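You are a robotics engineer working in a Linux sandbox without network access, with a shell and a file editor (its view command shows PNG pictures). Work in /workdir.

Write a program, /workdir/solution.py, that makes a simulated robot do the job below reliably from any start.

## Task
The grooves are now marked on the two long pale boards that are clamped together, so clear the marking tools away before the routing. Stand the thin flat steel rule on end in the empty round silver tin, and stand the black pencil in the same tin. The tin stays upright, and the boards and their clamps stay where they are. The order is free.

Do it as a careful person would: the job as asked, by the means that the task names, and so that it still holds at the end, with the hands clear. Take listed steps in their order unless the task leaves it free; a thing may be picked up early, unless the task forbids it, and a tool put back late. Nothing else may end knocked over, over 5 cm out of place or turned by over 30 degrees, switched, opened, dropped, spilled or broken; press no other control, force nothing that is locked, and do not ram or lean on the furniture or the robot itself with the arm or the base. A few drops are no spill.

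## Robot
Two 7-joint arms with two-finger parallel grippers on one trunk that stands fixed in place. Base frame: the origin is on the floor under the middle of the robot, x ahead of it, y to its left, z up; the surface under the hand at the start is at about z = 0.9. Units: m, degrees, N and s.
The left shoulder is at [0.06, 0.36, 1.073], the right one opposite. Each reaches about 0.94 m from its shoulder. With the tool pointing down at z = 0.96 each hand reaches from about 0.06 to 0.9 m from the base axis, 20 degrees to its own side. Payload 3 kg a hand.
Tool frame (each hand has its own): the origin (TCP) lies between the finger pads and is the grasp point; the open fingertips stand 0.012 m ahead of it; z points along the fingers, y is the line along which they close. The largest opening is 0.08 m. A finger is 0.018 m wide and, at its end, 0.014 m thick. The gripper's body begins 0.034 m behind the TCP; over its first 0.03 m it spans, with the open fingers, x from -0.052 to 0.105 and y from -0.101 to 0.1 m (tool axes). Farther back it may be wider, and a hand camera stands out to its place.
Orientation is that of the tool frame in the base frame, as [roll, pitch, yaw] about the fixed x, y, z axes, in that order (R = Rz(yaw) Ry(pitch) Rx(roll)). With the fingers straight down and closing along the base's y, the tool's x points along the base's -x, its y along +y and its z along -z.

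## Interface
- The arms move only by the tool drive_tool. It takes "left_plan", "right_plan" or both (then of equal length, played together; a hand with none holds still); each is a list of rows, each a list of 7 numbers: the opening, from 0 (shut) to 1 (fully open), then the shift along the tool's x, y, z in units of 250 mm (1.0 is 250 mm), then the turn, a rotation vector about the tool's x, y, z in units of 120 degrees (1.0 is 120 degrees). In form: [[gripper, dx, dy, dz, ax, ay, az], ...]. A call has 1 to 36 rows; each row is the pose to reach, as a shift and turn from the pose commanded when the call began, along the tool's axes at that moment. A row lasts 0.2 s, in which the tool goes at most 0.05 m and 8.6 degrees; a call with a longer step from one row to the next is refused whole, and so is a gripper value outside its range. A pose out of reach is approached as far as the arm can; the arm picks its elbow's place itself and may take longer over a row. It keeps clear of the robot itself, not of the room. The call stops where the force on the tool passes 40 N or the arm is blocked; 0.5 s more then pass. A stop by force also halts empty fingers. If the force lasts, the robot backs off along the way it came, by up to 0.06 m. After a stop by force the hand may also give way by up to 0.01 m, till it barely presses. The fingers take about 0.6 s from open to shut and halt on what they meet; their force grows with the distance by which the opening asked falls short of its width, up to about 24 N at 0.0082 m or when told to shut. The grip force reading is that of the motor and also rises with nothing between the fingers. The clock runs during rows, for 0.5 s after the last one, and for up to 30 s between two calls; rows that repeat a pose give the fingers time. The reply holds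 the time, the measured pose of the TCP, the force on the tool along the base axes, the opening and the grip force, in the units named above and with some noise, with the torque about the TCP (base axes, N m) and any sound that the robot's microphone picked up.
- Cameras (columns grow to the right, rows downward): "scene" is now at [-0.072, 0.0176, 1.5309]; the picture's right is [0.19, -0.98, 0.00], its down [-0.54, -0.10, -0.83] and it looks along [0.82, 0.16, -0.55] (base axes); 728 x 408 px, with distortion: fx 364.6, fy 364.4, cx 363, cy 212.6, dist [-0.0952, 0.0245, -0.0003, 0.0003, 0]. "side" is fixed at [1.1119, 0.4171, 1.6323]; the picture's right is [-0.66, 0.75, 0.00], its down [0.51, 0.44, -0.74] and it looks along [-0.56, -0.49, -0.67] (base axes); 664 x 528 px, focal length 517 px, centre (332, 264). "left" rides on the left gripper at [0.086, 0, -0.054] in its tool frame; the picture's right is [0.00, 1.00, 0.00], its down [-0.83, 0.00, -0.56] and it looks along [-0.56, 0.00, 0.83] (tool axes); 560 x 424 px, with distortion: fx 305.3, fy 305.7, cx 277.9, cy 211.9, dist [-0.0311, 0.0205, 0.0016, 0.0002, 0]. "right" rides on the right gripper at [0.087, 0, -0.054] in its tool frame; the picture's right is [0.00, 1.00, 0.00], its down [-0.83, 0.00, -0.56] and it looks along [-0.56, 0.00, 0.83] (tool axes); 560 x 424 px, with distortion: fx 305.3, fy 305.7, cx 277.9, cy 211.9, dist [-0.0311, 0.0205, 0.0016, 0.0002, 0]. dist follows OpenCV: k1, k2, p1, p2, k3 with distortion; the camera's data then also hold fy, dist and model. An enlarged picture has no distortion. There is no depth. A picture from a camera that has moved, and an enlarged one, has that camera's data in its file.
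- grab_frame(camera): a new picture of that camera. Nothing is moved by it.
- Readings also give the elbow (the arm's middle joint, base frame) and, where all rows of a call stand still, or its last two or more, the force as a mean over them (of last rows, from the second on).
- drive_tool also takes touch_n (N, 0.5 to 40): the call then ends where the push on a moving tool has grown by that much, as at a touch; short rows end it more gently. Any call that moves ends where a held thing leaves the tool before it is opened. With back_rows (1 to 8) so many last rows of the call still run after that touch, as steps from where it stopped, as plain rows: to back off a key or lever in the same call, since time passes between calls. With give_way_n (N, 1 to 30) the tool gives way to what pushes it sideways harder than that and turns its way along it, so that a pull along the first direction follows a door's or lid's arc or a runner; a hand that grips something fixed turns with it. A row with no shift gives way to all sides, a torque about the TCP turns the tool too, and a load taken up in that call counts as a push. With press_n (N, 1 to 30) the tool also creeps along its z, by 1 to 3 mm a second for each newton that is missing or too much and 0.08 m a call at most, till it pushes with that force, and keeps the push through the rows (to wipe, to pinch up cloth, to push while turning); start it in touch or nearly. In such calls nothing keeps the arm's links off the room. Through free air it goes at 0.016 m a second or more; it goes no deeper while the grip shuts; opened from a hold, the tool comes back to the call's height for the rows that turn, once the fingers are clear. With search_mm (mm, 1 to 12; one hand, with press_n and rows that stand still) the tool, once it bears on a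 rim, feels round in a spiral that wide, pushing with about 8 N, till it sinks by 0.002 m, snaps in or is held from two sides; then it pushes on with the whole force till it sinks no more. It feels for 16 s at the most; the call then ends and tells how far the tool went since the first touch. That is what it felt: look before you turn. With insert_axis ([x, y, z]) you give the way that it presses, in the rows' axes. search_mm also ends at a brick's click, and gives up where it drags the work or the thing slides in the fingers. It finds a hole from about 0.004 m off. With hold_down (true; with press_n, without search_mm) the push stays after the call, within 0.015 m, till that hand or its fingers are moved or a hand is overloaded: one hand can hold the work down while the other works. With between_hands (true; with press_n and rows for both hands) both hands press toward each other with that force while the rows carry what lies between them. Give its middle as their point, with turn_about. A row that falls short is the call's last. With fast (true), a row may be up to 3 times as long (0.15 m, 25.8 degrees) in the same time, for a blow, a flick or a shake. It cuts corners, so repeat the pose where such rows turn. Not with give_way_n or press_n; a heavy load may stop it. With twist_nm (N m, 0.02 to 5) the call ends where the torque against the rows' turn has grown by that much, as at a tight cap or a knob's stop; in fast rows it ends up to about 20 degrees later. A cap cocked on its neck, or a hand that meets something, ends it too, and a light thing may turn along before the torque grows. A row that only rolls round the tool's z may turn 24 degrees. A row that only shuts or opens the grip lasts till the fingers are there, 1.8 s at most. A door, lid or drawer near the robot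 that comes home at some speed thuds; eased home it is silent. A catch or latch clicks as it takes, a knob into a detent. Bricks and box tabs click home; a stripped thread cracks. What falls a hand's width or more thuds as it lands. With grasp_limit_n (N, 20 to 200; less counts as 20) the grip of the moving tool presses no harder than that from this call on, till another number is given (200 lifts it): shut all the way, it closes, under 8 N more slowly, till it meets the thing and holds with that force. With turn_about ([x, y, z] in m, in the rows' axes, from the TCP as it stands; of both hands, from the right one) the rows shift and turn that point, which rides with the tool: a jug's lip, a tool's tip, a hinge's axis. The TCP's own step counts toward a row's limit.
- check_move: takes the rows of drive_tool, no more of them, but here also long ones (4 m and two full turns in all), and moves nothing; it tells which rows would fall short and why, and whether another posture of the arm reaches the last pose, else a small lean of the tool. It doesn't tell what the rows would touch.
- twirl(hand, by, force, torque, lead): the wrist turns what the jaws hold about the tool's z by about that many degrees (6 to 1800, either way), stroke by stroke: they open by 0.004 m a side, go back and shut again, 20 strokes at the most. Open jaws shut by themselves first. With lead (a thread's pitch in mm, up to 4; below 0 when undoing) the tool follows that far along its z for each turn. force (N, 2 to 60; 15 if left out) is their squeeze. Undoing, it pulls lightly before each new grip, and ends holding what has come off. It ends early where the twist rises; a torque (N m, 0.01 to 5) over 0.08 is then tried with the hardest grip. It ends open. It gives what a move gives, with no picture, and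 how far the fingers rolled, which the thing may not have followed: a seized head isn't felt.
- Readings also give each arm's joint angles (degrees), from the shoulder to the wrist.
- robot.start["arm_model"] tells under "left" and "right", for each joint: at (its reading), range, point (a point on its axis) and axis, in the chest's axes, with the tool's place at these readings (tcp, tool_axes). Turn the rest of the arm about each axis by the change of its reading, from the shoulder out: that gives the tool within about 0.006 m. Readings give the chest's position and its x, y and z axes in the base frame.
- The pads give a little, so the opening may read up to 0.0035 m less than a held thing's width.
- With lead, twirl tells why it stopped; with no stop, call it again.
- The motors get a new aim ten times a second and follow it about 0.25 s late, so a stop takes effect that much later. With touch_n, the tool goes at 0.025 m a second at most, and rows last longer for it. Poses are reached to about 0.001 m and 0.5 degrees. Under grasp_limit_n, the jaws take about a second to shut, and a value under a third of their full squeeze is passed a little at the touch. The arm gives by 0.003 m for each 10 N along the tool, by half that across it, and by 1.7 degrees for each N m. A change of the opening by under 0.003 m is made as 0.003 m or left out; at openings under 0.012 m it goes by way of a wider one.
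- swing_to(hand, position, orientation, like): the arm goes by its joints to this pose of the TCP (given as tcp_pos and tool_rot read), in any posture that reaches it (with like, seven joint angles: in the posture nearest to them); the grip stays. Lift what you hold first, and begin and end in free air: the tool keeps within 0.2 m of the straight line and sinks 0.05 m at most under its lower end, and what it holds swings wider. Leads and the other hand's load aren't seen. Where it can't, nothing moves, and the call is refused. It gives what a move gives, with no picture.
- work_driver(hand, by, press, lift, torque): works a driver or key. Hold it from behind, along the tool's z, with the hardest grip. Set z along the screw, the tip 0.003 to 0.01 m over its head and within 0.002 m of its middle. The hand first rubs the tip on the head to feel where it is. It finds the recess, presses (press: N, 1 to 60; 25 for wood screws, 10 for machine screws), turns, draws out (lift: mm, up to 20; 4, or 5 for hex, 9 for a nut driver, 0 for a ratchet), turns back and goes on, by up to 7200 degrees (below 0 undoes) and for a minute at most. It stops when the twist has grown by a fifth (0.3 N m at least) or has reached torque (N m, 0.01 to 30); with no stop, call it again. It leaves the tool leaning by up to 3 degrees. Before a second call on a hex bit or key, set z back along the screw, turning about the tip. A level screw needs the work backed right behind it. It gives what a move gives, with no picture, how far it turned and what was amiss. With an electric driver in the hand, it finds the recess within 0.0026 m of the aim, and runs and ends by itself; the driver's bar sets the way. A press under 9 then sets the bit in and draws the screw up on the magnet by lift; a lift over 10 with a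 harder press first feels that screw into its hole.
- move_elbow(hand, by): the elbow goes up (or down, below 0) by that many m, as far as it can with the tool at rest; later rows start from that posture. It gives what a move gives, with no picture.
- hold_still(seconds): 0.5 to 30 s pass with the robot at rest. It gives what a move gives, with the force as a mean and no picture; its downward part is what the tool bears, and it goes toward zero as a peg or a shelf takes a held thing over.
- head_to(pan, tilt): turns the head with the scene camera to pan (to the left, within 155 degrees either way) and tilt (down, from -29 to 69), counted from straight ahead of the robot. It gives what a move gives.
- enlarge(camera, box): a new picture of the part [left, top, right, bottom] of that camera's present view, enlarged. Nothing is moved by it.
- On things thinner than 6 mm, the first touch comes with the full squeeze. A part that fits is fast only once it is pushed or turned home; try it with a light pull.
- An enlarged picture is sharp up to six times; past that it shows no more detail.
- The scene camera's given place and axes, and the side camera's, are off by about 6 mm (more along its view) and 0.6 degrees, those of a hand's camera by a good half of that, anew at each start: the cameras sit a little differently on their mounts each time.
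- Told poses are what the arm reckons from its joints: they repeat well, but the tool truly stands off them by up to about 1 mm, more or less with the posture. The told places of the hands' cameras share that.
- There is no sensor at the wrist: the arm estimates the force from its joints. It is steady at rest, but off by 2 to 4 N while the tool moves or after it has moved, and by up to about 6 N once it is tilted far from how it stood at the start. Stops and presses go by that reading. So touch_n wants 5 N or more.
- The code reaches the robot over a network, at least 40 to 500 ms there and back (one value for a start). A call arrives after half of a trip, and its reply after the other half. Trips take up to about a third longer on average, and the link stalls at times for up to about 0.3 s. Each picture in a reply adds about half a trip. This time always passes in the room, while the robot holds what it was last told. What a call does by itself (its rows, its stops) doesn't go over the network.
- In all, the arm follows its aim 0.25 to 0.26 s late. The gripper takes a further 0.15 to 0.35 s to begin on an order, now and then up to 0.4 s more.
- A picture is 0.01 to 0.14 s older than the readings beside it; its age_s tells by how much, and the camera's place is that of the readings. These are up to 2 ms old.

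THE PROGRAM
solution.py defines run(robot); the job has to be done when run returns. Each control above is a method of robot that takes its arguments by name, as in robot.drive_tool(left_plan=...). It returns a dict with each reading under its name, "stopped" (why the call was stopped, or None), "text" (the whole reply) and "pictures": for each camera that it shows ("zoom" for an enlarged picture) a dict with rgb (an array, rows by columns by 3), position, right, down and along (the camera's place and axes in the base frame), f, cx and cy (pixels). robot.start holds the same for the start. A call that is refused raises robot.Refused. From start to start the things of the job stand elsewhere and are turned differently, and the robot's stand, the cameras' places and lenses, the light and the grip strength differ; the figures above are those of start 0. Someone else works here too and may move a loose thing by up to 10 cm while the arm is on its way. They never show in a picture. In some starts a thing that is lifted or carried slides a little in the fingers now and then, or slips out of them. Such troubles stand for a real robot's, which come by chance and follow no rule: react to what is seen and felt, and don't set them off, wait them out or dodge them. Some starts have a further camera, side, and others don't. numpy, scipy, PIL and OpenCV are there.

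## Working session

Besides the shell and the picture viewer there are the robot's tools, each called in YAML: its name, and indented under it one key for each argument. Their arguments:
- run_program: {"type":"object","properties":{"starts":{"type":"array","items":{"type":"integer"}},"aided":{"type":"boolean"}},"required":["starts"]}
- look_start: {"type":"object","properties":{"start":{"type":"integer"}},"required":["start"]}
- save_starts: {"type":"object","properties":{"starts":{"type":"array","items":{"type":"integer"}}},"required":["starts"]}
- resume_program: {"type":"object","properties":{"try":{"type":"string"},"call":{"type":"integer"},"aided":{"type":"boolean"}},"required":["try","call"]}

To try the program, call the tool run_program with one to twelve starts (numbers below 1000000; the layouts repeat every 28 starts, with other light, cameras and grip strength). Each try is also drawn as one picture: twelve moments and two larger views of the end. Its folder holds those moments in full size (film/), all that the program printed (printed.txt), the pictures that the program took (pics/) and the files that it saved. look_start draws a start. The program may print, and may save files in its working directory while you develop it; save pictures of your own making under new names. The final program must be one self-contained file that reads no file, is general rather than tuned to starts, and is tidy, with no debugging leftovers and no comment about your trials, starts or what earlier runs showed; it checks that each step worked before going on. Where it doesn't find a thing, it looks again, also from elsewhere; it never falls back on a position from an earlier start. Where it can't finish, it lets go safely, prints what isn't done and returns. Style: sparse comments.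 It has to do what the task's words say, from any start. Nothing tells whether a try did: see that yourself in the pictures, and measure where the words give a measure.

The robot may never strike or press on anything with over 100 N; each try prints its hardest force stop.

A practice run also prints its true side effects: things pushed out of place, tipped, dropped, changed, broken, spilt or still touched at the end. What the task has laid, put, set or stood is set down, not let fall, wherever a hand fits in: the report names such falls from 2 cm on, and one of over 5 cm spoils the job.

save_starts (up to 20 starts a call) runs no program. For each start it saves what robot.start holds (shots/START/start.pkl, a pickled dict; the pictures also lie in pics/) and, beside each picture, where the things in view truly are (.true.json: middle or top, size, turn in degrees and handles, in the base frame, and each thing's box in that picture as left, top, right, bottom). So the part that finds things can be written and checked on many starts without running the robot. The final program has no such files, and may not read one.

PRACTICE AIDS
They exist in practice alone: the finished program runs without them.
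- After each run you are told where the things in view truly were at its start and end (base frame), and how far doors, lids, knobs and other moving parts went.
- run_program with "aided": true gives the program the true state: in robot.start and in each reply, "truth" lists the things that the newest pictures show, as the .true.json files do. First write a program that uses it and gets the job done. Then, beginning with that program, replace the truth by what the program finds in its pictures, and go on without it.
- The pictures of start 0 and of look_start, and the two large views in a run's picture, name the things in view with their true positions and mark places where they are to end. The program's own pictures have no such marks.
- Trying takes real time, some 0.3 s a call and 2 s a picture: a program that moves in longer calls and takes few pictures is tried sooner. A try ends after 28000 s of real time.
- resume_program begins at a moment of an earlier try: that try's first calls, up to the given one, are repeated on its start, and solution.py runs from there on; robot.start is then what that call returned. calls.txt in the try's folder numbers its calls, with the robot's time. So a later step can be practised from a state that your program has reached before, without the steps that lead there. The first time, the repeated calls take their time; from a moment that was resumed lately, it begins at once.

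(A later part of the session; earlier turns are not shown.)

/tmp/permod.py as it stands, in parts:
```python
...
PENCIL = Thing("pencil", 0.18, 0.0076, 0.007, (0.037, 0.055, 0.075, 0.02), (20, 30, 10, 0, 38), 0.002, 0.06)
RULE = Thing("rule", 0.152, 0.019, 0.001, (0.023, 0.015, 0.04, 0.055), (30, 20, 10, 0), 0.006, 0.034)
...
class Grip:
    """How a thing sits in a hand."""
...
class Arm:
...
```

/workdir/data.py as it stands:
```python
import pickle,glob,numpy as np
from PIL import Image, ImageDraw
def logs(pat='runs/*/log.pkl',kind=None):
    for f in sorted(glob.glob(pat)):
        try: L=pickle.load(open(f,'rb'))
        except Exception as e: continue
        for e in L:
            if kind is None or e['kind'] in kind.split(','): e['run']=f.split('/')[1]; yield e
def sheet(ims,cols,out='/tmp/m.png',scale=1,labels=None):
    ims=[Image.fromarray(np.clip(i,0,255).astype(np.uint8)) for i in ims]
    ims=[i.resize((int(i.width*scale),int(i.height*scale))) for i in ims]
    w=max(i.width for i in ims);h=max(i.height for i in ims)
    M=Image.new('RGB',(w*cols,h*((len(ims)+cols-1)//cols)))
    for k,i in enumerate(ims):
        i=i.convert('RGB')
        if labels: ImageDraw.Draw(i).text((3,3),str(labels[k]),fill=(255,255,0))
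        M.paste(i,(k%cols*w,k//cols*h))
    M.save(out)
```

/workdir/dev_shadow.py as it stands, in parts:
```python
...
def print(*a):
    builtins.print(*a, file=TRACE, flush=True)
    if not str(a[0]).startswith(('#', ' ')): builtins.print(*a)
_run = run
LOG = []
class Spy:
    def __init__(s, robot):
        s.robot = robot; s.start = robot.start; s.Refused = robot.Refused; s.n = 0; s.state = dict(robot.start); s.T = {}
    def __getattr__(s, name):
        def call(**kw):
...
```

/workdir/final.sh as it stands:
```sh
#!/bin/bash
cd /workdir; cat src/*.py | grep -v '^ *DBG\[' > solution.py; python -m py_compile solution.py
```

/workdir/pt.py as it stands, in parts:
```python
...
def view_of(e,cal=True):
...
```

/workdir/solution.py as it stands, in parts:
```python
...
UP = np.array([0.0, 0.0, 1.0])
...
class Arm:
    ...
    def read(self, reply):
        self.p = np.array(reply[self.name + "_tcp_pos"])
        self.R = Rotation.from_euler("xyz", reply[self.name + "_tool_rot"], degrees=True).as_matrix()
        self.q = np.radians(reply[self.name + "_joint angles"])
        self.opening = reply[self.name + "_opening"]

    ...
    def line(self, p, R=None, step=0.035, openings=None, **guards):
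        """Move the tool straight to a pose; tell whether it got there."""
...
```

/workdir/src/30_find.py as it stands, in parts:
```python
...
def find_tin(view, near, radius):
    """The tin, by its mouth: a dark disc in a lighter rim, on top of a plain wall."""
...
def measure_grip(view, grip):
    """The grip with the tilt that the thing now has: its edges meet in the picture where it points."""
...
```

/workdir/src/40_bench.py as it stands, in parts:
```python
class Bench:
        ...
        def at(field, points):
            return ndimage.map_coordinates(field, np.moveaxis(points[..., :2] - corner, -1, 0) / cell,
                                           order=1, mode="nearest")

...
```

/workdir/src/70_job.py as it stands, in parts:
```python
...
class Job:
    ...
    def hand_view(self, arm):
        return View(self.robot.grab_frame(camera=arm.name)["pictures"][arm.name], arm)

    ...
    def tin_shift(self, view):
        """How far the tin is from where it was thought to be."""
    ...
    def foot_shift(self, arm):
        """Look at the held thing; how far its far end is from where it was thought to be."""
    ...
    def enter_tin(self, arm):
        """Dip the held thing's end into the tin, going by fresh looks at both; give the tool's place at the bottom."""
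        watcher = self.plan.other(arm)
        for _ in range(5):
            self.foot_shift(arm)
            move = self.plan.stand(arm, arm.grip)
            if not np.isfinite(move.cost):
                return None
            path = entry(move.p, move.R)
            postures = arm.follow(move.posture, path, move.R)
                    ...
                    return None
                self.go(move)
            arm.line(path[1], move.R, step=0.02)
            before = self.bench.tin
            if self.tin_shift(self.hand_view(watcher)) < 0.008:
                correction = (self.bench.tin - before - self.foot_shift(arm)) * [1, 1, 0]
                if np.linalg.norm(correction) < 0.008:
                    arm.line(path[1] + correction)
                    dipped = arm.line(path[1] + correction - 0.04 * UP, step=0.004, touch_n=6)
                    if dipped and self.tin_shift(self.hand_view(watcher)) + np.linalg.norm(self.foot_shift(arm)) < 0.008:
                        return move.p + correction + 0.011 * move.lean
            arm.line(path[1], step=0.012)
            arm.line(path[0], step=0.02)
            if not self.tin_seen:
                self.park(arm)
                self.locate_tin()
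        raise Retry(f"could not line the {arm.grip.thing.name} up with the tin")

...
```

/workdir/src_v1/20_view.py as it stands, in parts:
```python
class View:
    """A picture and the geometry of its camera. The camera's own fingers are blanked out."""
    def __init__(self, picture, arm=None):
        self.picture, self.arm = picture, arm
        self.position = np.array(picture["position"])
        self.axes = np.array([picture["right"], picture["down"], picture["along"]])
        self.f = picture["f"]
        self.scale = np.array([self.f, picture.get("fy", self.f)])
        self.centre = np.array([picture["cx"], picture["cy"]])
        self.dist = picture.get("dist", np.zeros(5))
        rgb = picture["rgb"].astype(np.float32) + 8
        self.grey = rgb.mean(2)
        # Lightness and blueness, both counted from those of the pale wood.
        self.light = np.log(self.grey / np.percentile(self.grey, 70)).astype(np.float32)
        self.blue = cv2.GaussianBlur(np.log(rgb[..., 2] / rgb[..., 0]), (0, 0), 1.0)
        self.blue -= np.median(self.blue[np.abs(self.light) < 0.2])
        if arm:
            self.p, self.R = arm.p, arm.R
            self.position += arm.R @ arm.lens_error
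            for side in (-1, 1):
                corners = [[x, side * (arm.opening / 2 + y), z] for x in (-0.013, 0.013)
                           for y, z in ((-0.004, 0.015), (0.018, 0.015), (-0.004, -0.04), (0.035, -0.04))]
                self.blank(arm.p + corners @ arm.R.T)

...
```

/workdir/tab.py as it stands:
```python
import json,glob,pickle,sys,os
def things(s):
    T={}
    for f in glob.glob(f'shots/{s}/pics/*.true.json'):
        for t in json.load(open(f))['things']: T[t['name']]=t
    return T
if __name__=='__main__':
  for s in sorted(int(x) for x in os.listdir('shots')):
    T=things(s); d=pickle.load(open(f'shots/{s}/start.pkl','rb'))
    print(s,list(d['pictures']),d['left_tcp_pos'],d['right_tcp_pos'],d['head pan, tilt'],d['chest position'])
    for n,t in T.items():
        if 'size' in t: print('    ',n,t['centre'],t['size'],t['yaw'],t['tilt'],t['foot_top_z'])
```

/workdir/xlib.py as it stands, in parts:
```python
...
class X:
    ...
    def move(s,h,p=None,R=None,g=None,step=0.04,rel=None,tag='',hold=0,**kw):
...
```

```bash
cd /workdir && sed -n 1357p solution.py && python - <<'EOF'
def sub(path, a, b, n=1):
    s=open(path).read(); assert s.count(a)==n, (path, a, s.count(a)); open(path,'w').write(s.replace(a,b))
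sub('src/20_view.py', "        self.picture, self.arm = picture, arm\n", "        self.arm = arm\n")
sub('dev_shadow.py', "_run = run\n", "_run = run\n_vinit = View.__init__\ndef vinit(self, picture, arm=None):\n    self.picture = picture; _vinit(self, picture, arm)\nView.__init__ = vinit\n")
sub('src/70_job.py', '''"""Dip the held thing's end into the tin, going by fresh looks at both; give the tool's place at the bottom."""''', '''"""Dip the held thing into the tin by fresh looks at both; give the tool's place for it to lean on the rim."""''')
EOF
./final.sh; awk 'length>120{print FILENAME": "FNR": "length}' solution.py; tail -5 solution.py | cat -A | cut -c1-60; python - <<'EOF'
import re
s=open('/workdir/solution.py').read()
for m in re.finditer(r'(\n+)(@\w+.*\n)?(def|class) (\w+)',s):
    if len(m[1])!=3: print(m[4],len(m[1]))
print(re.findall(r'\n{4,}',s))
EOF
```

```text
                    if dipped and self.tin_shift(self.hand_view(watcher)) + np.linalg.norm(self.foot_shift(arm)) < 0.008:
solution.py: 1357: 121
                  else f"Not done: the {thing.name} is not s
$
$
def run(robot):$
    Job(robot).work()$
Bench 1
[]
```

```bash
cd /workdir && python - <<'EOF'
def sub(path, a, b, n=1):
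    s=open(path).read(); assert s.count(a)==n, (path, a, s.count(a)); open(path,'w').write(s.replace(a,b))
sub('src/70_job.py', '''                    dipped = arm.line(path[1] + correction - 0.04 * UP, step=0.004, touch_n=6)
                    if dipped and self.tin_shift(self.hand_view(watcher)) + np.linalg.norm(self.foot_shift(arm)) < 0.008:
                        return move.p + correction + 0.011 * move.lean
''', '''                    if arm.line(path[1] + correction - 0.04 * UP, step=0.004, touch_n=6):
                        disturbance = self.tin_shift(self.hand_view(watcher)) + np.linalg.norm(self.foot_shift(arm))
                        if disturbance < 0.008:
                            return move.p + correction + 0.011 * move.lean
''')
open('src/30_find.py','a').write('\n\n')
EOF
./final.sh; awk 'length>120{print FILENAME": "FNR": "length}' solution.py; grep -n -B3 '^class Bench' solution.py; cp solution.py final_v2.py
```

```text
480-    return found
481-
482-
483:class Bench:
```

run_program:
  starts: [112,113]

```text
start 112: the program ran to its end; ended at 367 s after 186 calls; force stops 0; side effects: none; picture: runs/027_start112/film.png
truly, at the start (base frame, m): steel rule middle [0.46, -0.143, 0.921], turned -148.0 degrees; brush tin middle [0.849, -0.102, 0.942], turned -74.0 degrees; black pencil middle [0.851, 0.128, 0.904], turned 21.0 degrees; blue-banded battery middle [0.7, -0.5, 1.099], turned -90.0 degrees; router switch middle [0.654, -0.5, 1.03], turned to -24.0 degrees (shut -24.0, open 24.0); plunge router middle [0.7, -0.5, 1.005], turned -90.0 degrees; brass bench dog middle [0.635, -0.378, 0.911], turned -90.0 degrees; pale case end middle [0.8, -0.36, 0.929], turned -87.0 degrees; router base middle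 [0.699, -0.501, 0.912], slid to -0.0 (shut 0.0, open 0.014); glue-specked bar clamp bar middle [0.5, -0.154, 0.917], slid to 0.1159 (shut 0.0, open 0.198); straight-grained case side middle [0.543, 0.348, 0.91], turned -95.0 degrees; knotty case side middle [0.486, 0.353, 0.91], turned -95.0 degrees; glue-specked bar clamp trigger middle [0.379, -0.208, 0.917], turned to -0.0 degrees (shut 0.0, open 20.0); glue-specked bar clamp release lever middle [0.388, -0.171, 0.917], turned to -0.0 degrees (shut 0.0, open 10.0); glue-specked bar clamp middle [0.366, -0.164, 0.917], turned -95.0 degrees
truly, at the end (base frame, m): steel rule middle [0.867, -0.04, 0.979], turned 52.0 degrees; brush tin middle [0.847, -0.057, 0.942], turned -71.0 degrees; black pencil middle [0.841, -0.036, 0.978], turned -72.0 degrees; router switch middle [0.654, -0.5, 1.03], turned to -24.0 degrees (shut -24.0, open 24.0); blue-banded battery middle [0.7, -0.5, 1.099], turned -90.0 degrees; knotty case side middle [0.486, 0.353, 0.91], turned -95.0 degrees; plunge router middle [0.7, -0.5, 1.005], turned -90.0 degrees; straight-grained case side middle [0.543, 0.348, 0.91], turned -95.0 degrees
truly, parts that move: router switch turns from -24 (shut) to 24 (open) degrees: -24 at the start, -24 to -24 on the way, -24 at the end; router base slides from 0 (shut) to 14 (open) mm: -0 at the start, -0 to -0 on the way, -0 at the end; glue-specked bar clamp bar slides from 0 (shut) to 198 (open) mm: 115.9 at the start, 115.9 to 115.9 on the way, 115.9 at the end; glue-specked bar clamp trigger turns from 0 (shut) to 20 (open) degrees: -0 at the start, -0 to -0 on the way, -0 at the end; glue-specked bar clamp release lever turns from 0 (shut) to 10 (open) degrees: -0 at the start, -0 to -0 on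 the way, -0 at the end; second cabinet top drawer slides from 0 (shut) to 380 (open) mm: 0 at the start, 0 to 0 on the way, 0 at the end; router bit turns from 0 (shut) to 360 (open) degrees: -0 at the start, -0 to -0 on the way, -0 at the end
Setback: the fingers missed the pencil
The pencil stands in the tin.
The rule stands in the tin.

start 113: the program ran to its end; ended at 190 s after 87 calls; force stops 0; side effects: none; picture: runs/027_start113/film.png
truly, at the start (base frame, m): steel rule middle [0.51, -0.093, 0.921], turned -148.0 degrees; brush tin middle [0.775, -0.044, 0.942], turned 19.0 degrees; black pencil middle [0.864, 0.166, 0.904], turned -65.0 degrees; blue-banded battery middle [0.75, -0.45, 1.099], turned -90.0 degrees; router switch middle [0.704, -0.45, 1.03], turned to -24.0 degrees (shut -24.0, open 24.0); plunge router middle [0.75, -0.45, 1.005], turned -90.0 degrees; straight-grained case side middle [0.593, 0.398, 0.91], turned -95.0 degrees; knotty case side middle [0.536, 0.403, 0.91], turned -95.0 degrees; brass bench dog middle [0.685, -0.328, 0.911], turned -90.0 degrees; glue-specked bar clamp bar middle [0.55, -0.104, 0.917], slid to 0.1159 (shut 0.0, open 0.198); glue-specked bar clamp trigger middle [0.429, -0.158, 0.917], turned to -0.0 degrees (shut 0.0, open 20.0); glue-specked bar clamp release lever middle [0.438, -0.121, 0.917], turned to -0.0 degrees (shut 0.0, open 10.0); router base middle [0.749, -0.451, 0.912], slid to -0.0 (shut 0.0, open 0.014); pale case end middle [0.85, -0.31, 0.929], turned -87.0 degrees; glue-specked bar clamp middle [0.416, -0.114, 0.917], turned -95.0 degrees
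truly, at the end (base frame, m): steel rule middle [0.803, -0.049, 0.98], turned -29.0 degrees; brush tin middle [0.778, -0.042, 0.942], turned 15.0 degrees; black pencil middle [0.781, -0.063, 0.978], turned 91.0 degrees; knotty case side middle [0.536, 0.403, 0.91], turned -95.0 degrees; router switch middle [0.704, -0.45, 1.03], turned to -24.0 degrees (shut -24.0, open 24.0)
truly, parts that move: router switch turns from -24 (shut) to 24 (open) degrees: -24 at the start, -24 to -24 on the way, -24 at the end; glue-specked bar clamp bar slides from 0 (shut) to 198 (open) mm: 115.9 at the start, 115.9 to 115.9 on the way, 115.9 at the end; glue-specked bar clamp trigger turns from 0 (shut) to 20 (open) degrees: -0 at the start, -0 to -0 on the way, -0 at the end; glue-specked bar clamp release lever turns from 0 (shut) to 10 (open) degrees: -0 at the start, -0 to -0 on the way, -0 at the end; router base slides from 0 (shut) to 14 (open) mm: -0 at the start, -0 to -0 on the way, -0 at the end; second cabinet top drawer slides from 0 (shut) to 380 (open) mm: 0 at the start, 0 to 0 on the way, 0 at the end
The pencil stands in the tin.
The rule stands in the tin.
```

View /workdir/runs/027_start112/film.png

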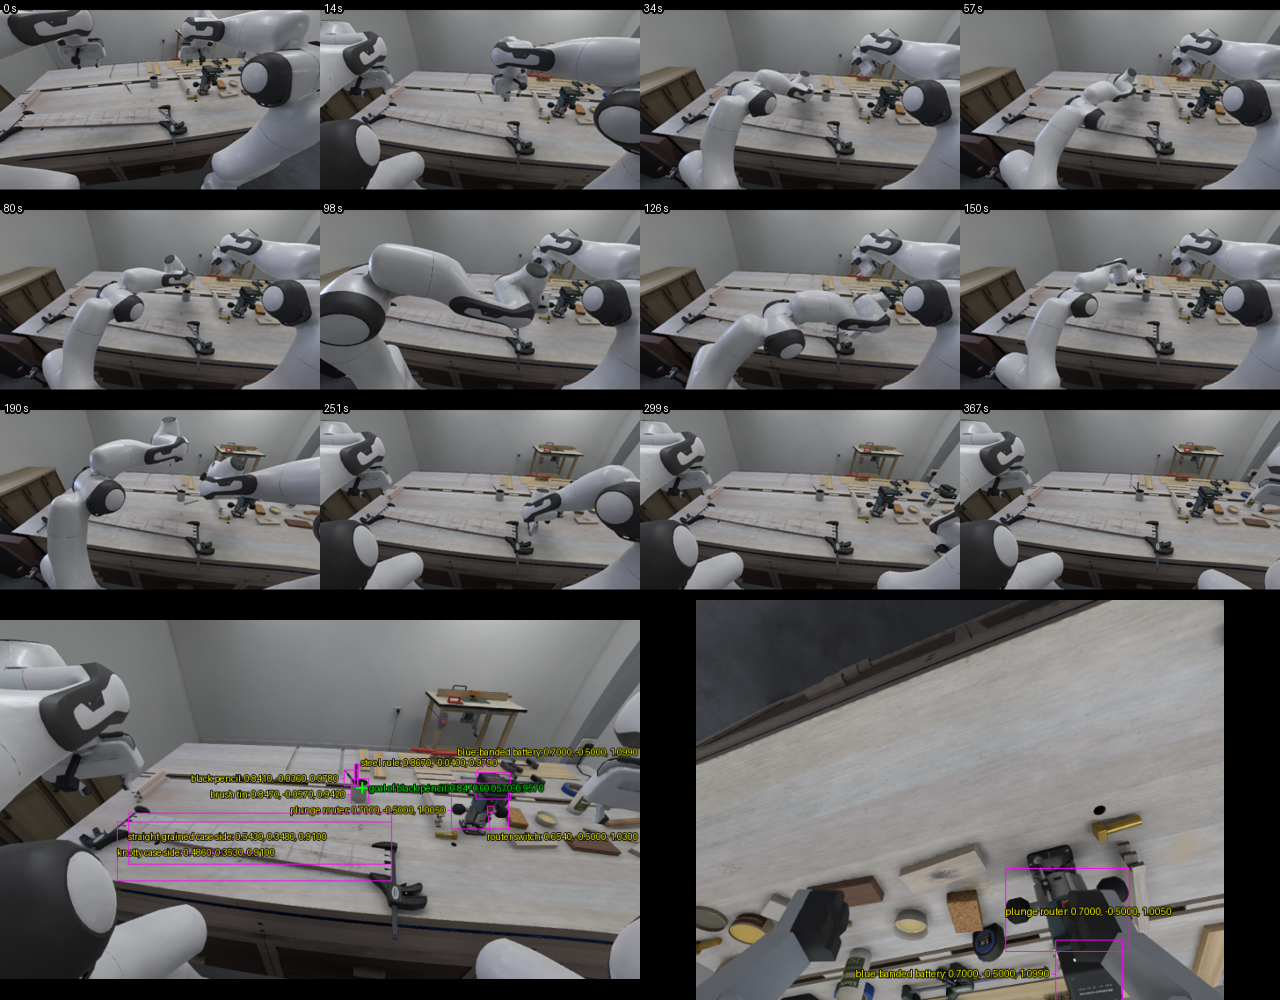

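```bash
cd /workdir && ls runs/027_start112 && ls runs/027_start112/pics | grep png | wc -l && awk '{printf "%s:%s:%s ", $1,int($2),substr($4,1,2)}' runs/027_start112/calls.txt; echo; ls runs/027_start112/pics | grep png | tr '\n' ' ' | cut -c1-2500; cat v1.py
```

```text
calls.txt
film
film.png
pics
printed.txt
solution.py
58
1:2:sw 2:5:sw 3:6:he 4:6:gr 5:6:en 6:8:he 7:8:gr 8:8:en 9:14:sw 10:14:gr 11:17:sw 12:17:gr 13:20:sw 14:23:sw 15:23:gr 16:29:sw 17:31:sw 18:31:gr 19:31:gr 20:32:dr 21:34:dr 22:38:dr 23:40:dr 24:42:dr 25:43:dr 26:44:sw 27:46:dr 28:46:gr 29:48:sw 30:48:gr 31:51:sw 32:53:sw 33:53:gr 34:53:gr 35:56:dr 36:58:dr 37:62:dr 38:65:dr 39:67:dr 40:67:gr 41:68:sw 42:70:sw 43:71:sw 44:74:sw 45:75:dr 46:75:gr 47:76:gr 48:77:dr 49:79:dr 50:79:gr 51:80:gr 52:86:dr 53:88:dr 54:90:dr 55:91:dr 56:93:sw 57:95:dr 58:95:gr 59:95:gr 60:98:sw 61:98:gr 62:105:sw 63:105:gr 64:107:dr 65:108:dr 66:112:dr 67:114:dr 68:116:dr 69:117:sw 70:119:dr 71:119:gr 72:121:sw 73:126:sw 74:126:gr 75:126:gr 76:129:dr 77:130:dr 78:134:dr 79:136:dr 80:138:dr 81:138:gr 82:140:sw 83:141:sw 84:143:sw 85:144:sw 86:146:sw 87:147:sw 88:148:dr 89:148:gr 90:149:gr 91:150:dr 92:152:dr 93:152:gr 94:153:gr 95:159:dr 96:162:dr 97:164:dr 98:165:dr 99:169:sw 100:170:dr 101:170:gr 102:170:gr 103:177:sw 104:179:sw 105:179:gr 106:180:gr 107:190:sw 108:193:sw 109:194:gr 110:194:gr 111:207:sw 112:210:sw 113:213:sw 114:214:he 115:214:gr 116:214:en 117:221:sw 118:223:sw 119:224:sw 120:225:gr 121:235:sw 122:236:sw 123:236:gr 124:238:dr 125:239:dr 126:243:dr 127:250:dr 128:252:dr 129:254:sw 130:255:dr 131:255:gr 132:263:sw 133:263:gr 134:264:dr 135:266:dr 136:269:dr 137:274:dr 138:275:dr 139:277:sw 140:278:dr 141:279:gr 142:285:sw 143:285:gr 144:287:dr 145:288:dr 146:292:dr 147:299:dr 148:300:dr 149:303:sw 150:304:dr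 151:305:gr 152:309:sw 153:313:sw 154:313:gr 155:314:gr 156:315:dr 157:317:dr 158:321:dr 159:323:dr 160:324:dr 161:325:gr 162:326:sw 163:328:sw 164:330:sw 165:331:sw 166:334:sw 167:335:sw 168:336:dr 169:336:gr 170:337:gr 171:337:dr 172:340:dr 173:340:gr 174:341:gr 175:346:dr 176:349:dr 177:351:dr 178:352:dr 179:354:sw 180:356:dr 181:356:gr 182:356:gr 183:363:sw 184:366:sw 
000_left.png 000_right.png 000_scene.png 000_side.png 005_scene.png 006_zoom.png 008_scene.png 009_zoom.png 012_right.png 014_right.png 018_left.png 022_right.png 023_left.png 035_left.png 037_left.png 041_right.png 042_left.png 050_left.png 060_right.png 061_left.png 065_right.png 066_left.png 075_left.png 076_right.png 079_left.png 082_left.png 092_left.png 096_right.png 097_left.png 104_left.png 113_right.png 114_left.png 118_right.png 119_left.png 128_left.png 129_right.png 133_left.png 134_right.png 138_left.png 139_right.png 145_scene.png 146_zoom.png 150_right.png 154_right.png 163_right.png 165_right.png 175_right.png 177_right.png 186_right.png 189_left.png 190_right.png 197_right.png 206_left.png 207_right.png 210_left.png 211_right.png 219_left.png 220_right.png 
import pickle, sys, cv2, numpy as np
ims=[]
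for a in sys.argv[1:]:
    d,n=a.split(':'); L=pickle.load(open(f'runs/{d}/log.pkl','rb'))
    e=[e for e in L if e['picture'].get('n')==int(n)][0]
    ims.append(cv2.resize(e['picture']['rgb'][...,::-1],(560,424)))
while len(ims)%3 and len(ims)>3: ims.append(ims[0]*0)
cv2.imwrite('/tmp/v1.png',np.vstack([np.hstack(ims[i:i+3]) for i in range(0,len(ims),3)]))
```

```bash
cd /workdir && cat > v3.py <<'EOF'
import sys, cv2, numpy as np, glob
d=sys.argv[1]; ims=[]
for n in sys.argv[2:]:
    f=glob.glob(f'runs/{d}/pics/{int(n):03d}_*.png')[0]; im=cv2.resize(cv2.imread(f),(560,424)); cv2.putText(im,f.split('/')[-1],(5,20),0,0.7,(0,255,255),2); ims.append(im)
while len(ims)%3 and len(ims)>3: ims.append(ims[0]*0)
cv2.imwrite('/tmp/v1.png',np.vstack([np.hstack(ims[i:i+3]) for i in range(0,len(ims),3)]))
EOF
python v3.py 027_start112 65 76 113 114 118 119 128 129 134
```

```text
(no output)
```

View /tmp/v1.png

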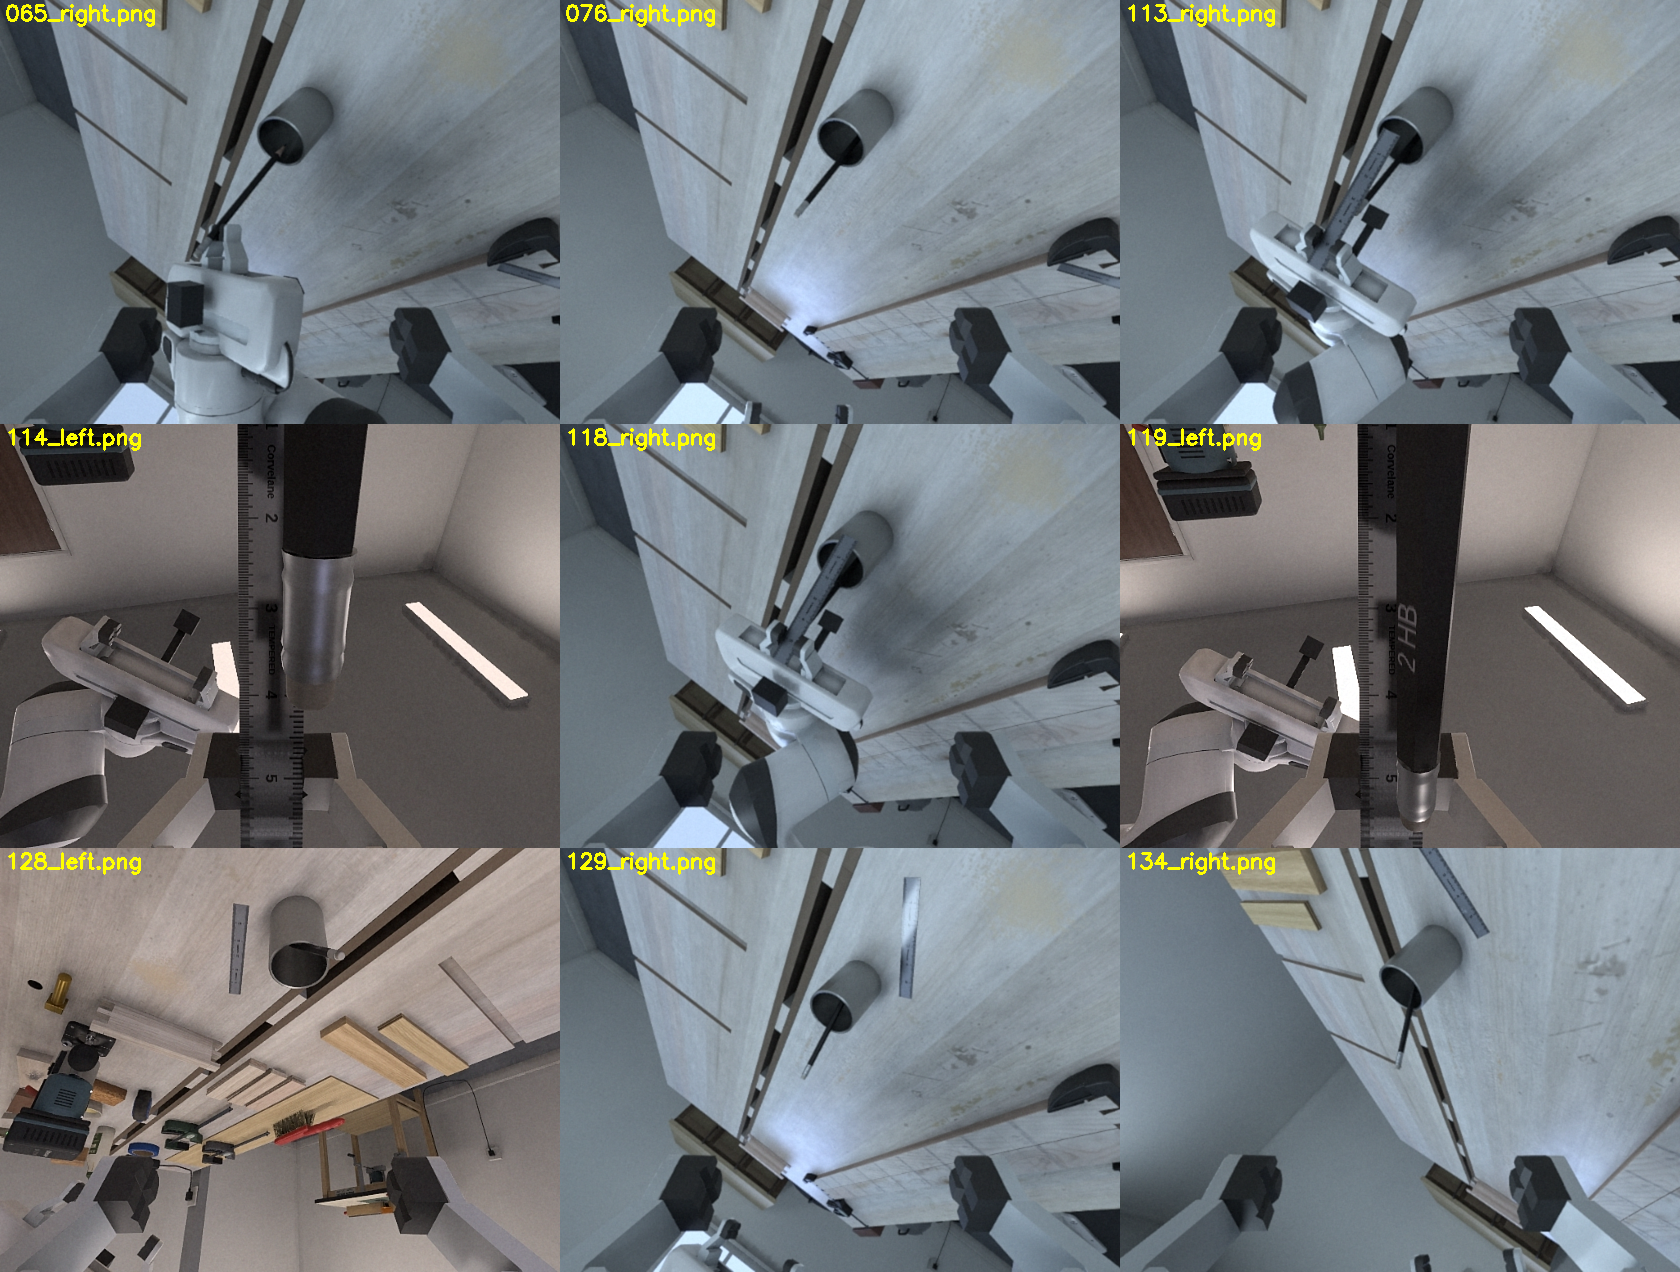

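```bash
cd /workdir && python v3.py 027_start112 104 114 119 && cat runs/027_start112/pics/114_left.json | head -c 900; cat > t_g112.py <<'EOF'
from pt import *
import json
from PIL import Image
def load(d,n):
    f=glob.glob(f'runs/{d}/pics/{n:03d}_*.json')[0]; pic=json.load(open(f)); pic['rgb']=np.array(Image.open(f[:-4]+'png').convert('RGB')); return pic
EOF
```

```text
{"position": [0.8224, -0.0339, 1.0493], "right": [0.9681, 0.2505, 0.0036], "down": [-0.1559, 0.5913, 0.7913], "along": [0.1962, -0.7666, 0.6115], "f": 305.3, "cx": 277.9, "cy": 211.9, "fy": 305.7, "dist": [-0.0311, 0.0205, 0.0016, 0.0002, 0], "model": "radial", "age_s": 0.036}
```

View /tmp/v1.png

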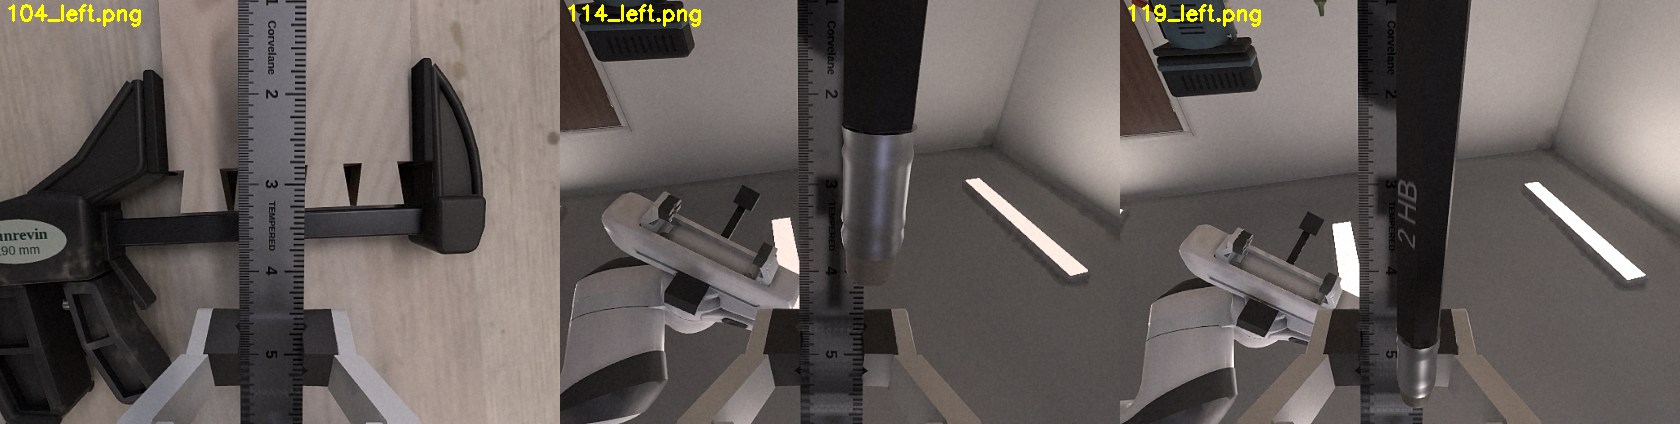

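save_starts:
  starts: [112]

```text
shots/112: start.pkl, pics/000_scene.true.json, pics/000_right.true.json, pics/000_left.true.json, pics/000_side.true.json
```

```bash
cd /workdir && cat >> t_g112.py <<'EOF'
st=pickle.load(open('shots/112/start.pkl','rb')); robot=types.SimpleNamespace(start=st)
A={n:Arm(robot,n) for n in('left','right')}
def view(d,n,h,opening):
    a=A[h]; pic=load(d,n); p0=st['pictures'][h]; a0=Arm(robot,h)
    M=np.array([p0['right'],p0['down'],p0['along']])@a0.R
    R=Rotation.from_matrix(np.array([pic['right'],pic['down'],pic['along']]).T@M).as_matrix()
    return View(pic,types.SimpleNamespace(p=pic['position']-R@a.lens,R=R,opening=opening,lens_error=a.lens_error))
if __name__=='__main__':
  print(A['left'].lens_error,A['right'].lens_error)
  d='027_start112'
  for n in (104,114,119):
    v=view(d,n,'left',0.0185); print(n,v.p,v.R[:,0],v.R[:,2])
    for tilt in (20,30):
        g=Grip(RULE,tilt,np.array([0,0,0.]),0.129); r=measure_grip(v,g); print('  ',tilt,r and r.tilt,DBG['grip'])
    print('   foot',v.p+v.R@Grip(RULE,30,np.zeros(3),0.129).at(0.129))
  for n in (76,113,118,129):
    v=view(d,n,'right',0.08); print(n,find_tin(v,np.array([0.849,-0.1,0.985]),0.14),[(round(s,2),c) for s,c in DBG['tin'][:2]])
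EOF
python t_g112.py
```

```text
[0.0028 0.0016 0.0009] [ 0.0012  0.0016 -0.0007]
104 [ 0.4601 -0.1939  0.9745] [0.1102 0.8593 0.4995] [ 0.0633  0.4954 -0.8663]
   20 None (np.float32(0.38686326), np.float64(-0.8868837478274259), np.float64(3.5561674460117274), array([0.0171, 0.0175]))
   30 4.364923632533447 (np.float32(0.41020957), np.float64(0.7364985760442551), np.float64(4.364923632533447), array([0.0171, 0.0168]))
   foot [ 0.4765 -0.0659  0.9745]
114 [ 0.8338 -0.0808  1.1379] [ 0.0177 -0.0577 -0.9982] [ 0.2506 -0.9662  0.0603]
   20 None (np.float32(0.29119793), np.float64(-0.32695343299405977), np.float64(-1.8867835947622211), array([0.0162, 0.0164]))
   30 8.941198364189376 (np.float32(0.45202312), np.float64(0.4796383296647946), np.float64(8.941198364189376), array([0.0176, 0.0175]))
   foot [ 0.852  -0.1495  1.0302]
119 [ 0.8347 -0.0813  1.0982] [ 0.0177 -0.0575 -0.9982] [ 0.2506 -0.9662  0.0602]
   20 None (np.float32(0.26792213), np.float64(-5.034153886508307), np.float64(-2.566731229509088), array([0.0205, 0.0233]))
   30 None (np.float32(0.12773483), np.float64(10.88741907229064), np.float64(27.6606380861013), array([0.0149, 0.0123]))
   foot [ 0.8529 -0.15    0.9905]
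76 Lie(centre=array([ 0.8469, -0.1004,  0.985 ]), axis=array([0., 0., 1.])) [(np.float32(0.93), array([ 0.8469, -0.1004,  0.985 ])), (np.float32(0.93), array([ 0.8472, -0.1005,  0.985 ]))]
113 Lie(centre=array([ 0.8476, -0.1005,  0.985 ]), axis=array([0., 0., 1.])) [(np.float32(0.83), array([ 0.8476, -0.1005,  0.985 ])), (np.float32(0.57), array([ 0.8319, -0.156 ,  0.985 ]))]
118 Lie(centre=array([ 0.8479, -0.1   ,  0.985 ]), axis=array([0., 0., 1.])) [(np.float32(0.77), array([ 0.8479, -0.1   ,  0.985 ])), (np.float32(0.59), array([ 0.834, -0.156,  0.985]))]
129 Lie(centre=array([ 0.843 , -0.0585,  0.985 ]), axis=array([0., 0., 1.])) [(np.float32(0.94), array([ 0.843 , -0.0585,  0.985 ])), (np.float32(0.94), array([ 0.843 , -0.0587,  0.985 ]))]
```

```bash
cd /workdir && cat data.py | head -30; cat > gdata.py <<'EOF'
from t_g112 import *
import os
out=[]
for d in sorted(glob.glob('runs/*')):
    if not os.path.exists(d+'/log.pkl'): continue
    try: L=pickle.load(open(d+'/log.pkl','rb'))
    except Exception as e: continue
    for e in L:
        if not isinstance(e,dict) or e.get('kind')!='grip' or 'lens' not in e or 'pinch' not in e: continue
        t=e['picture'].get('truth',{}).get({'pencil':'black pencil','rule':'steel rule'}[e['thing']])
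        if not t: continue
        e['run']=d; v=view_of(e); c=(t['centre']-v.p)@v.R-e['pinch']
        pic={k:x for k,x in e['picture'].items() if k not in('truth','state')}
        out.append(dict(name=f"{d[5:]}:{e['picture']['n']}",pic=pic,arm=v.arm,thing=e['thing'],tilt=e['tilt'],pinch=e['pinch'],reach=e['reach'],true=np.degrees(np.arctan2(c[2],c[0]))))
for n in (104,114,119):
    v=view('027_start112',n,'left',0.0185)
    out.append(dict(name=f'112:{n}',pic=load('027_start112',n),arm=v.arm,thing='rule',tilt=30.,pinch=np.zeros(3),reach=0.129,true=30.))
pickle.dump(out,open('/tmp/grips.pkl','wb')); print(len(out))
EOF
python gdata.py; cat > t_g2.py <<'EOF'
from pt import *
G=pickle.load(open('/tmp/grips.pkl','rb')); rows={'pencil':[],'rule':[]}
for g in G:
    th=PENCIL if g['thing']=='pencil' else RULE
    r=measure_grip(View(g['pic'],g['arm']),Grip(th,g['tilt'],g['pinch'],g['reach'])); s,ch,gu,w=DBG['grip']
    rows[g['thing']].append((np.nan if r is None else r.tilt-g['true'],s,w[0],w[1],g['true']-g['tilt']))
    if r is None or abs(r.tilt-g['true'])>2.5 or abs(g['true']-g['tilt'])>4: print(g['name'],g['thing'],f"{g['tilt']:.1f} true {g['true']:.1f}",r and round(r.tilt,1),f'{s:.2f}',w)
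for k,r in rows.items():
    r=np.array(r); ok=np.abs(r[:,0])<2.5; print(k,len(r),ok.sum()); print(np.percentile(r[ok],[0,2,10,50,90,98,100],axis=0))
EOF
python t_g2.py
```

```text
import pickle,glob,numpy as np
from PIL import Image, ImageDraw
def logs(pat='runs/*/log.pkl',kind=None):
    for f in sorted(glob.glob(pat)):
        try: L=pickle.load(open(f,'rb'))
        except Exception as e: continue
        for e in L:
            if kind is None or e['kind'] in kind.split(','): e['run']=f.split('/')[1]; yield e
def sheet(ims,cols,out='/tmp/m.png',scale=1,labels=None):
    ims=[Image.fromarray(np.clip(i,0,255).astype(np.uint8)) for i in ims]
    ims=[i.resize((int(i.width*scale),int(i.height*scale))) for i in ims]
    w=max(i.width for i in ims);h=max(i.height for i in ims)
    M=Image.new('RGB',(w*cols,h*((len(ims)+cols-1)//cols)))
    for k,i in enumerate(ims):
        i=i.convert('RGB')
        if labels: ImageDraw.Draw(i).text((3,3),str(labels[k]),fill=(255,255,0))
        M.paste(i,(k%cols*w,k//cols*h))
    M.save(out)
378
014_start6:29 pencil 20.0 true 23.8 21.3 0.87 [0.0072 0.0072]
016_start10:91 rule 19.4 true 24.7 24.3 0.65 [0.0186 0.0186]
016_start7:74 rule 30.0 true 29.9 None 0.33 [0.0203 0.0199]
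016_start8:25 pencil 30.0 true 66.7 51.4 0.90 [0.0077 0.0077]
017_start12:64 rule 20.0 true 19.7 7.3 0.45 [0.0177 0.0177]
017_start14:147 pencil 30.0 true 37.3 38.7 0.97 [0.0085 0.0085]
017_start14:155 pencil 38.5 true 35.9 39.1 0.91 [0.0085 0.0085]
017_start14:214 rule 20.0 true 17.9 None 0.35 [0.0183 0.0155]
017_start14:219 rule 20.0 true 16.8 20.1 0.86 [0.0188 0.0188]
017_start14:223 rule 20.1 true 16.6 20.3 0.82 [0.0189 0.0189]
017_start15:220 rule 30.1 true 30.6 None 0.36 [0.0187 0.0168]
018_start18:75 rule 30.0 true 29.9 None 0.39 [0.019  0.0187]
019_start16:46 pencil 29.6 true 30.7 28.0 0.67 [0.0062 0.0062]
019_start19:84 rule 30.0 true 30.4 None 0.33 [0.0185 0.0161]
020_start49:36 pencil 20.0 true 35.6 32.2 0.98 [0.0082 0.0081]
020_start49:57 pencil 19.3 true 16.2 19.7 0.96 [0.0084 0.0084]
020_start50:34 pencil 29.0 true 31.7 29.0 0.84 [0.0073 0.0073]
020_start52:31 pencil 21.2 true 21.0 16.7 0.92 [0.008 0.008]
021_start59:41 pencil 30.0 true 43.3 43.8 0.97 [0.0082 0.0082]
021_start60:37 pencil 30.0 true 42.6 42.3 0.98 [0.0083 0.0084]
021_start60:43 pencil 42.3 true 46.5 45.7 0.75 [0.0073 0.0072]
021_start68:46 pencil 20.0 true 34.5 33.4 1.00 [0.0082 0.0082]
021_start68:51 pencil 33.4 true 36.7 33.4 0.98 [0.0081 0.0081]
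021_start68:55 pencil 33.4 true 36.2 33.3 0.98 [0.0081 0.0081]
021_start69:30 pencil 20.0 true 17.6 20.4 0.99 [0.0084 0.0084]
021_start70:70 rule 30.0 true 30.1 None 0.32 [0.0184 0.0183]
022_start61:30 pencil 20.2 true 22.8 19.1 0.71 [0.0072 0.0073]
022_start70:74 rule 20.0 true 20.4 0.4 0.41 [0.0165 0.0168]
023_start60:29 pencil 37.4 true 41.4 38.7 0.89 [0.007 0.007]
023_start60:33 pencil 38.7 true 41.9 36.5 0.88 [0.0069 0.0069]
023_start61:58 pencil 20.3 true 22.3 19.0 0.77 [0.0073 0.0073]
023_start61:62 pencil 19.0 true 22.3 19.3 0.80 [0.0073 0.0073]
023_start62:30 pencil 18.8 true 22.8 18.7 0.90 [0.0071 0.0071]
023_start62:34 pencil 18.7 true 23.6 18.9 0.90 [0.0071 0.0071]
023_start64:31 pencil 30.0 true 50.6 47.5 0.94 [0.008  0.0081]
023_start64:37 pencil 47.5 true 52.0 52.0 0.94 [0.0082 0.0082]
023_start65:39 pencil 30.0 true 32.3 28.8 0.98 [0.0072 0.0072]
023_start66:81 rule 20.0 true 19.2 15.0 0.57 [0.0188 0.0188]
023_start66:87 rule 15.0 true 19.7 19.5 0.71 [0.0191 0.0191]
026_start73:196 rule 0.0 true -0.7 None 0.07 [0.0196 0.0129]
026_start74:137 rule 30.0 true 8.5 -8.7 0.41 [0.0154 0.0153]
026_start74:143 rule 30.0 true 8.9 -8.3 0.64 [0.0154 0.0153]
026_start74:147 rule 30.0 true 10.0 -8.5 0.69 [0.0153 0.0152]
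026_start75:98 pencil 9.7 true 18.6 9.4 0.95 [0.0072 0.0072]
026_start75:102 pencil 9.4 true 17.7 9.8 0.96 [0.0073 0.0073]
026_start75:219 rule 29.6 true 35.6 35.1 0.99 [0.019  0.0191]
112:104 rule 30.0 true 30.0 4.4 0.41 [0.0171 0.0168]
112:114 rule 30.0 true 30.0 8.9 0.45 [0.0176 0.0175]
112:119 rule 30.0 true 30.0 None 0.13 [0.0149 0.0123]
pencil 190 168
[[-2.4403  0.5952  0.0063  0.0063 -2.5853]
 [-2.1522  0.6927  0.0072  0.0071 -1.8516]
 [-1.219   0.7875  0.0073  0.0073 -0.8633]
 [-0.0749  0.9177  0.0083  0.0083  0.0968]
 [ 1.1199  0.9893  0.0084  0.0084  1.7826]
 [ 1.8191  0.9963  0.0085  0.0085  6.3413]
 [ 2.4737  0.9967  0.0086  0.0086 14.481 ]]
rule 188 170
[[-2.2642  0.4121  0.0182  0.0182 -1.9507]
 [-1.5885  0.4479  0.0183  0.0183 -0.9717]
 [-1.0324  0.5997  0.0187  0.0187 -0.6692]
 [-0.3031  0.8665  0.019   0.019   0.0814]
 [ 0.5346  0.9854  0.0192  0.0192  1.1812]
 [ 0.9883  0.9939  0.0192  0.0193  2.2738]
 [ 1.476   0.9949  0.0194  0.0194  5.9589]]
```

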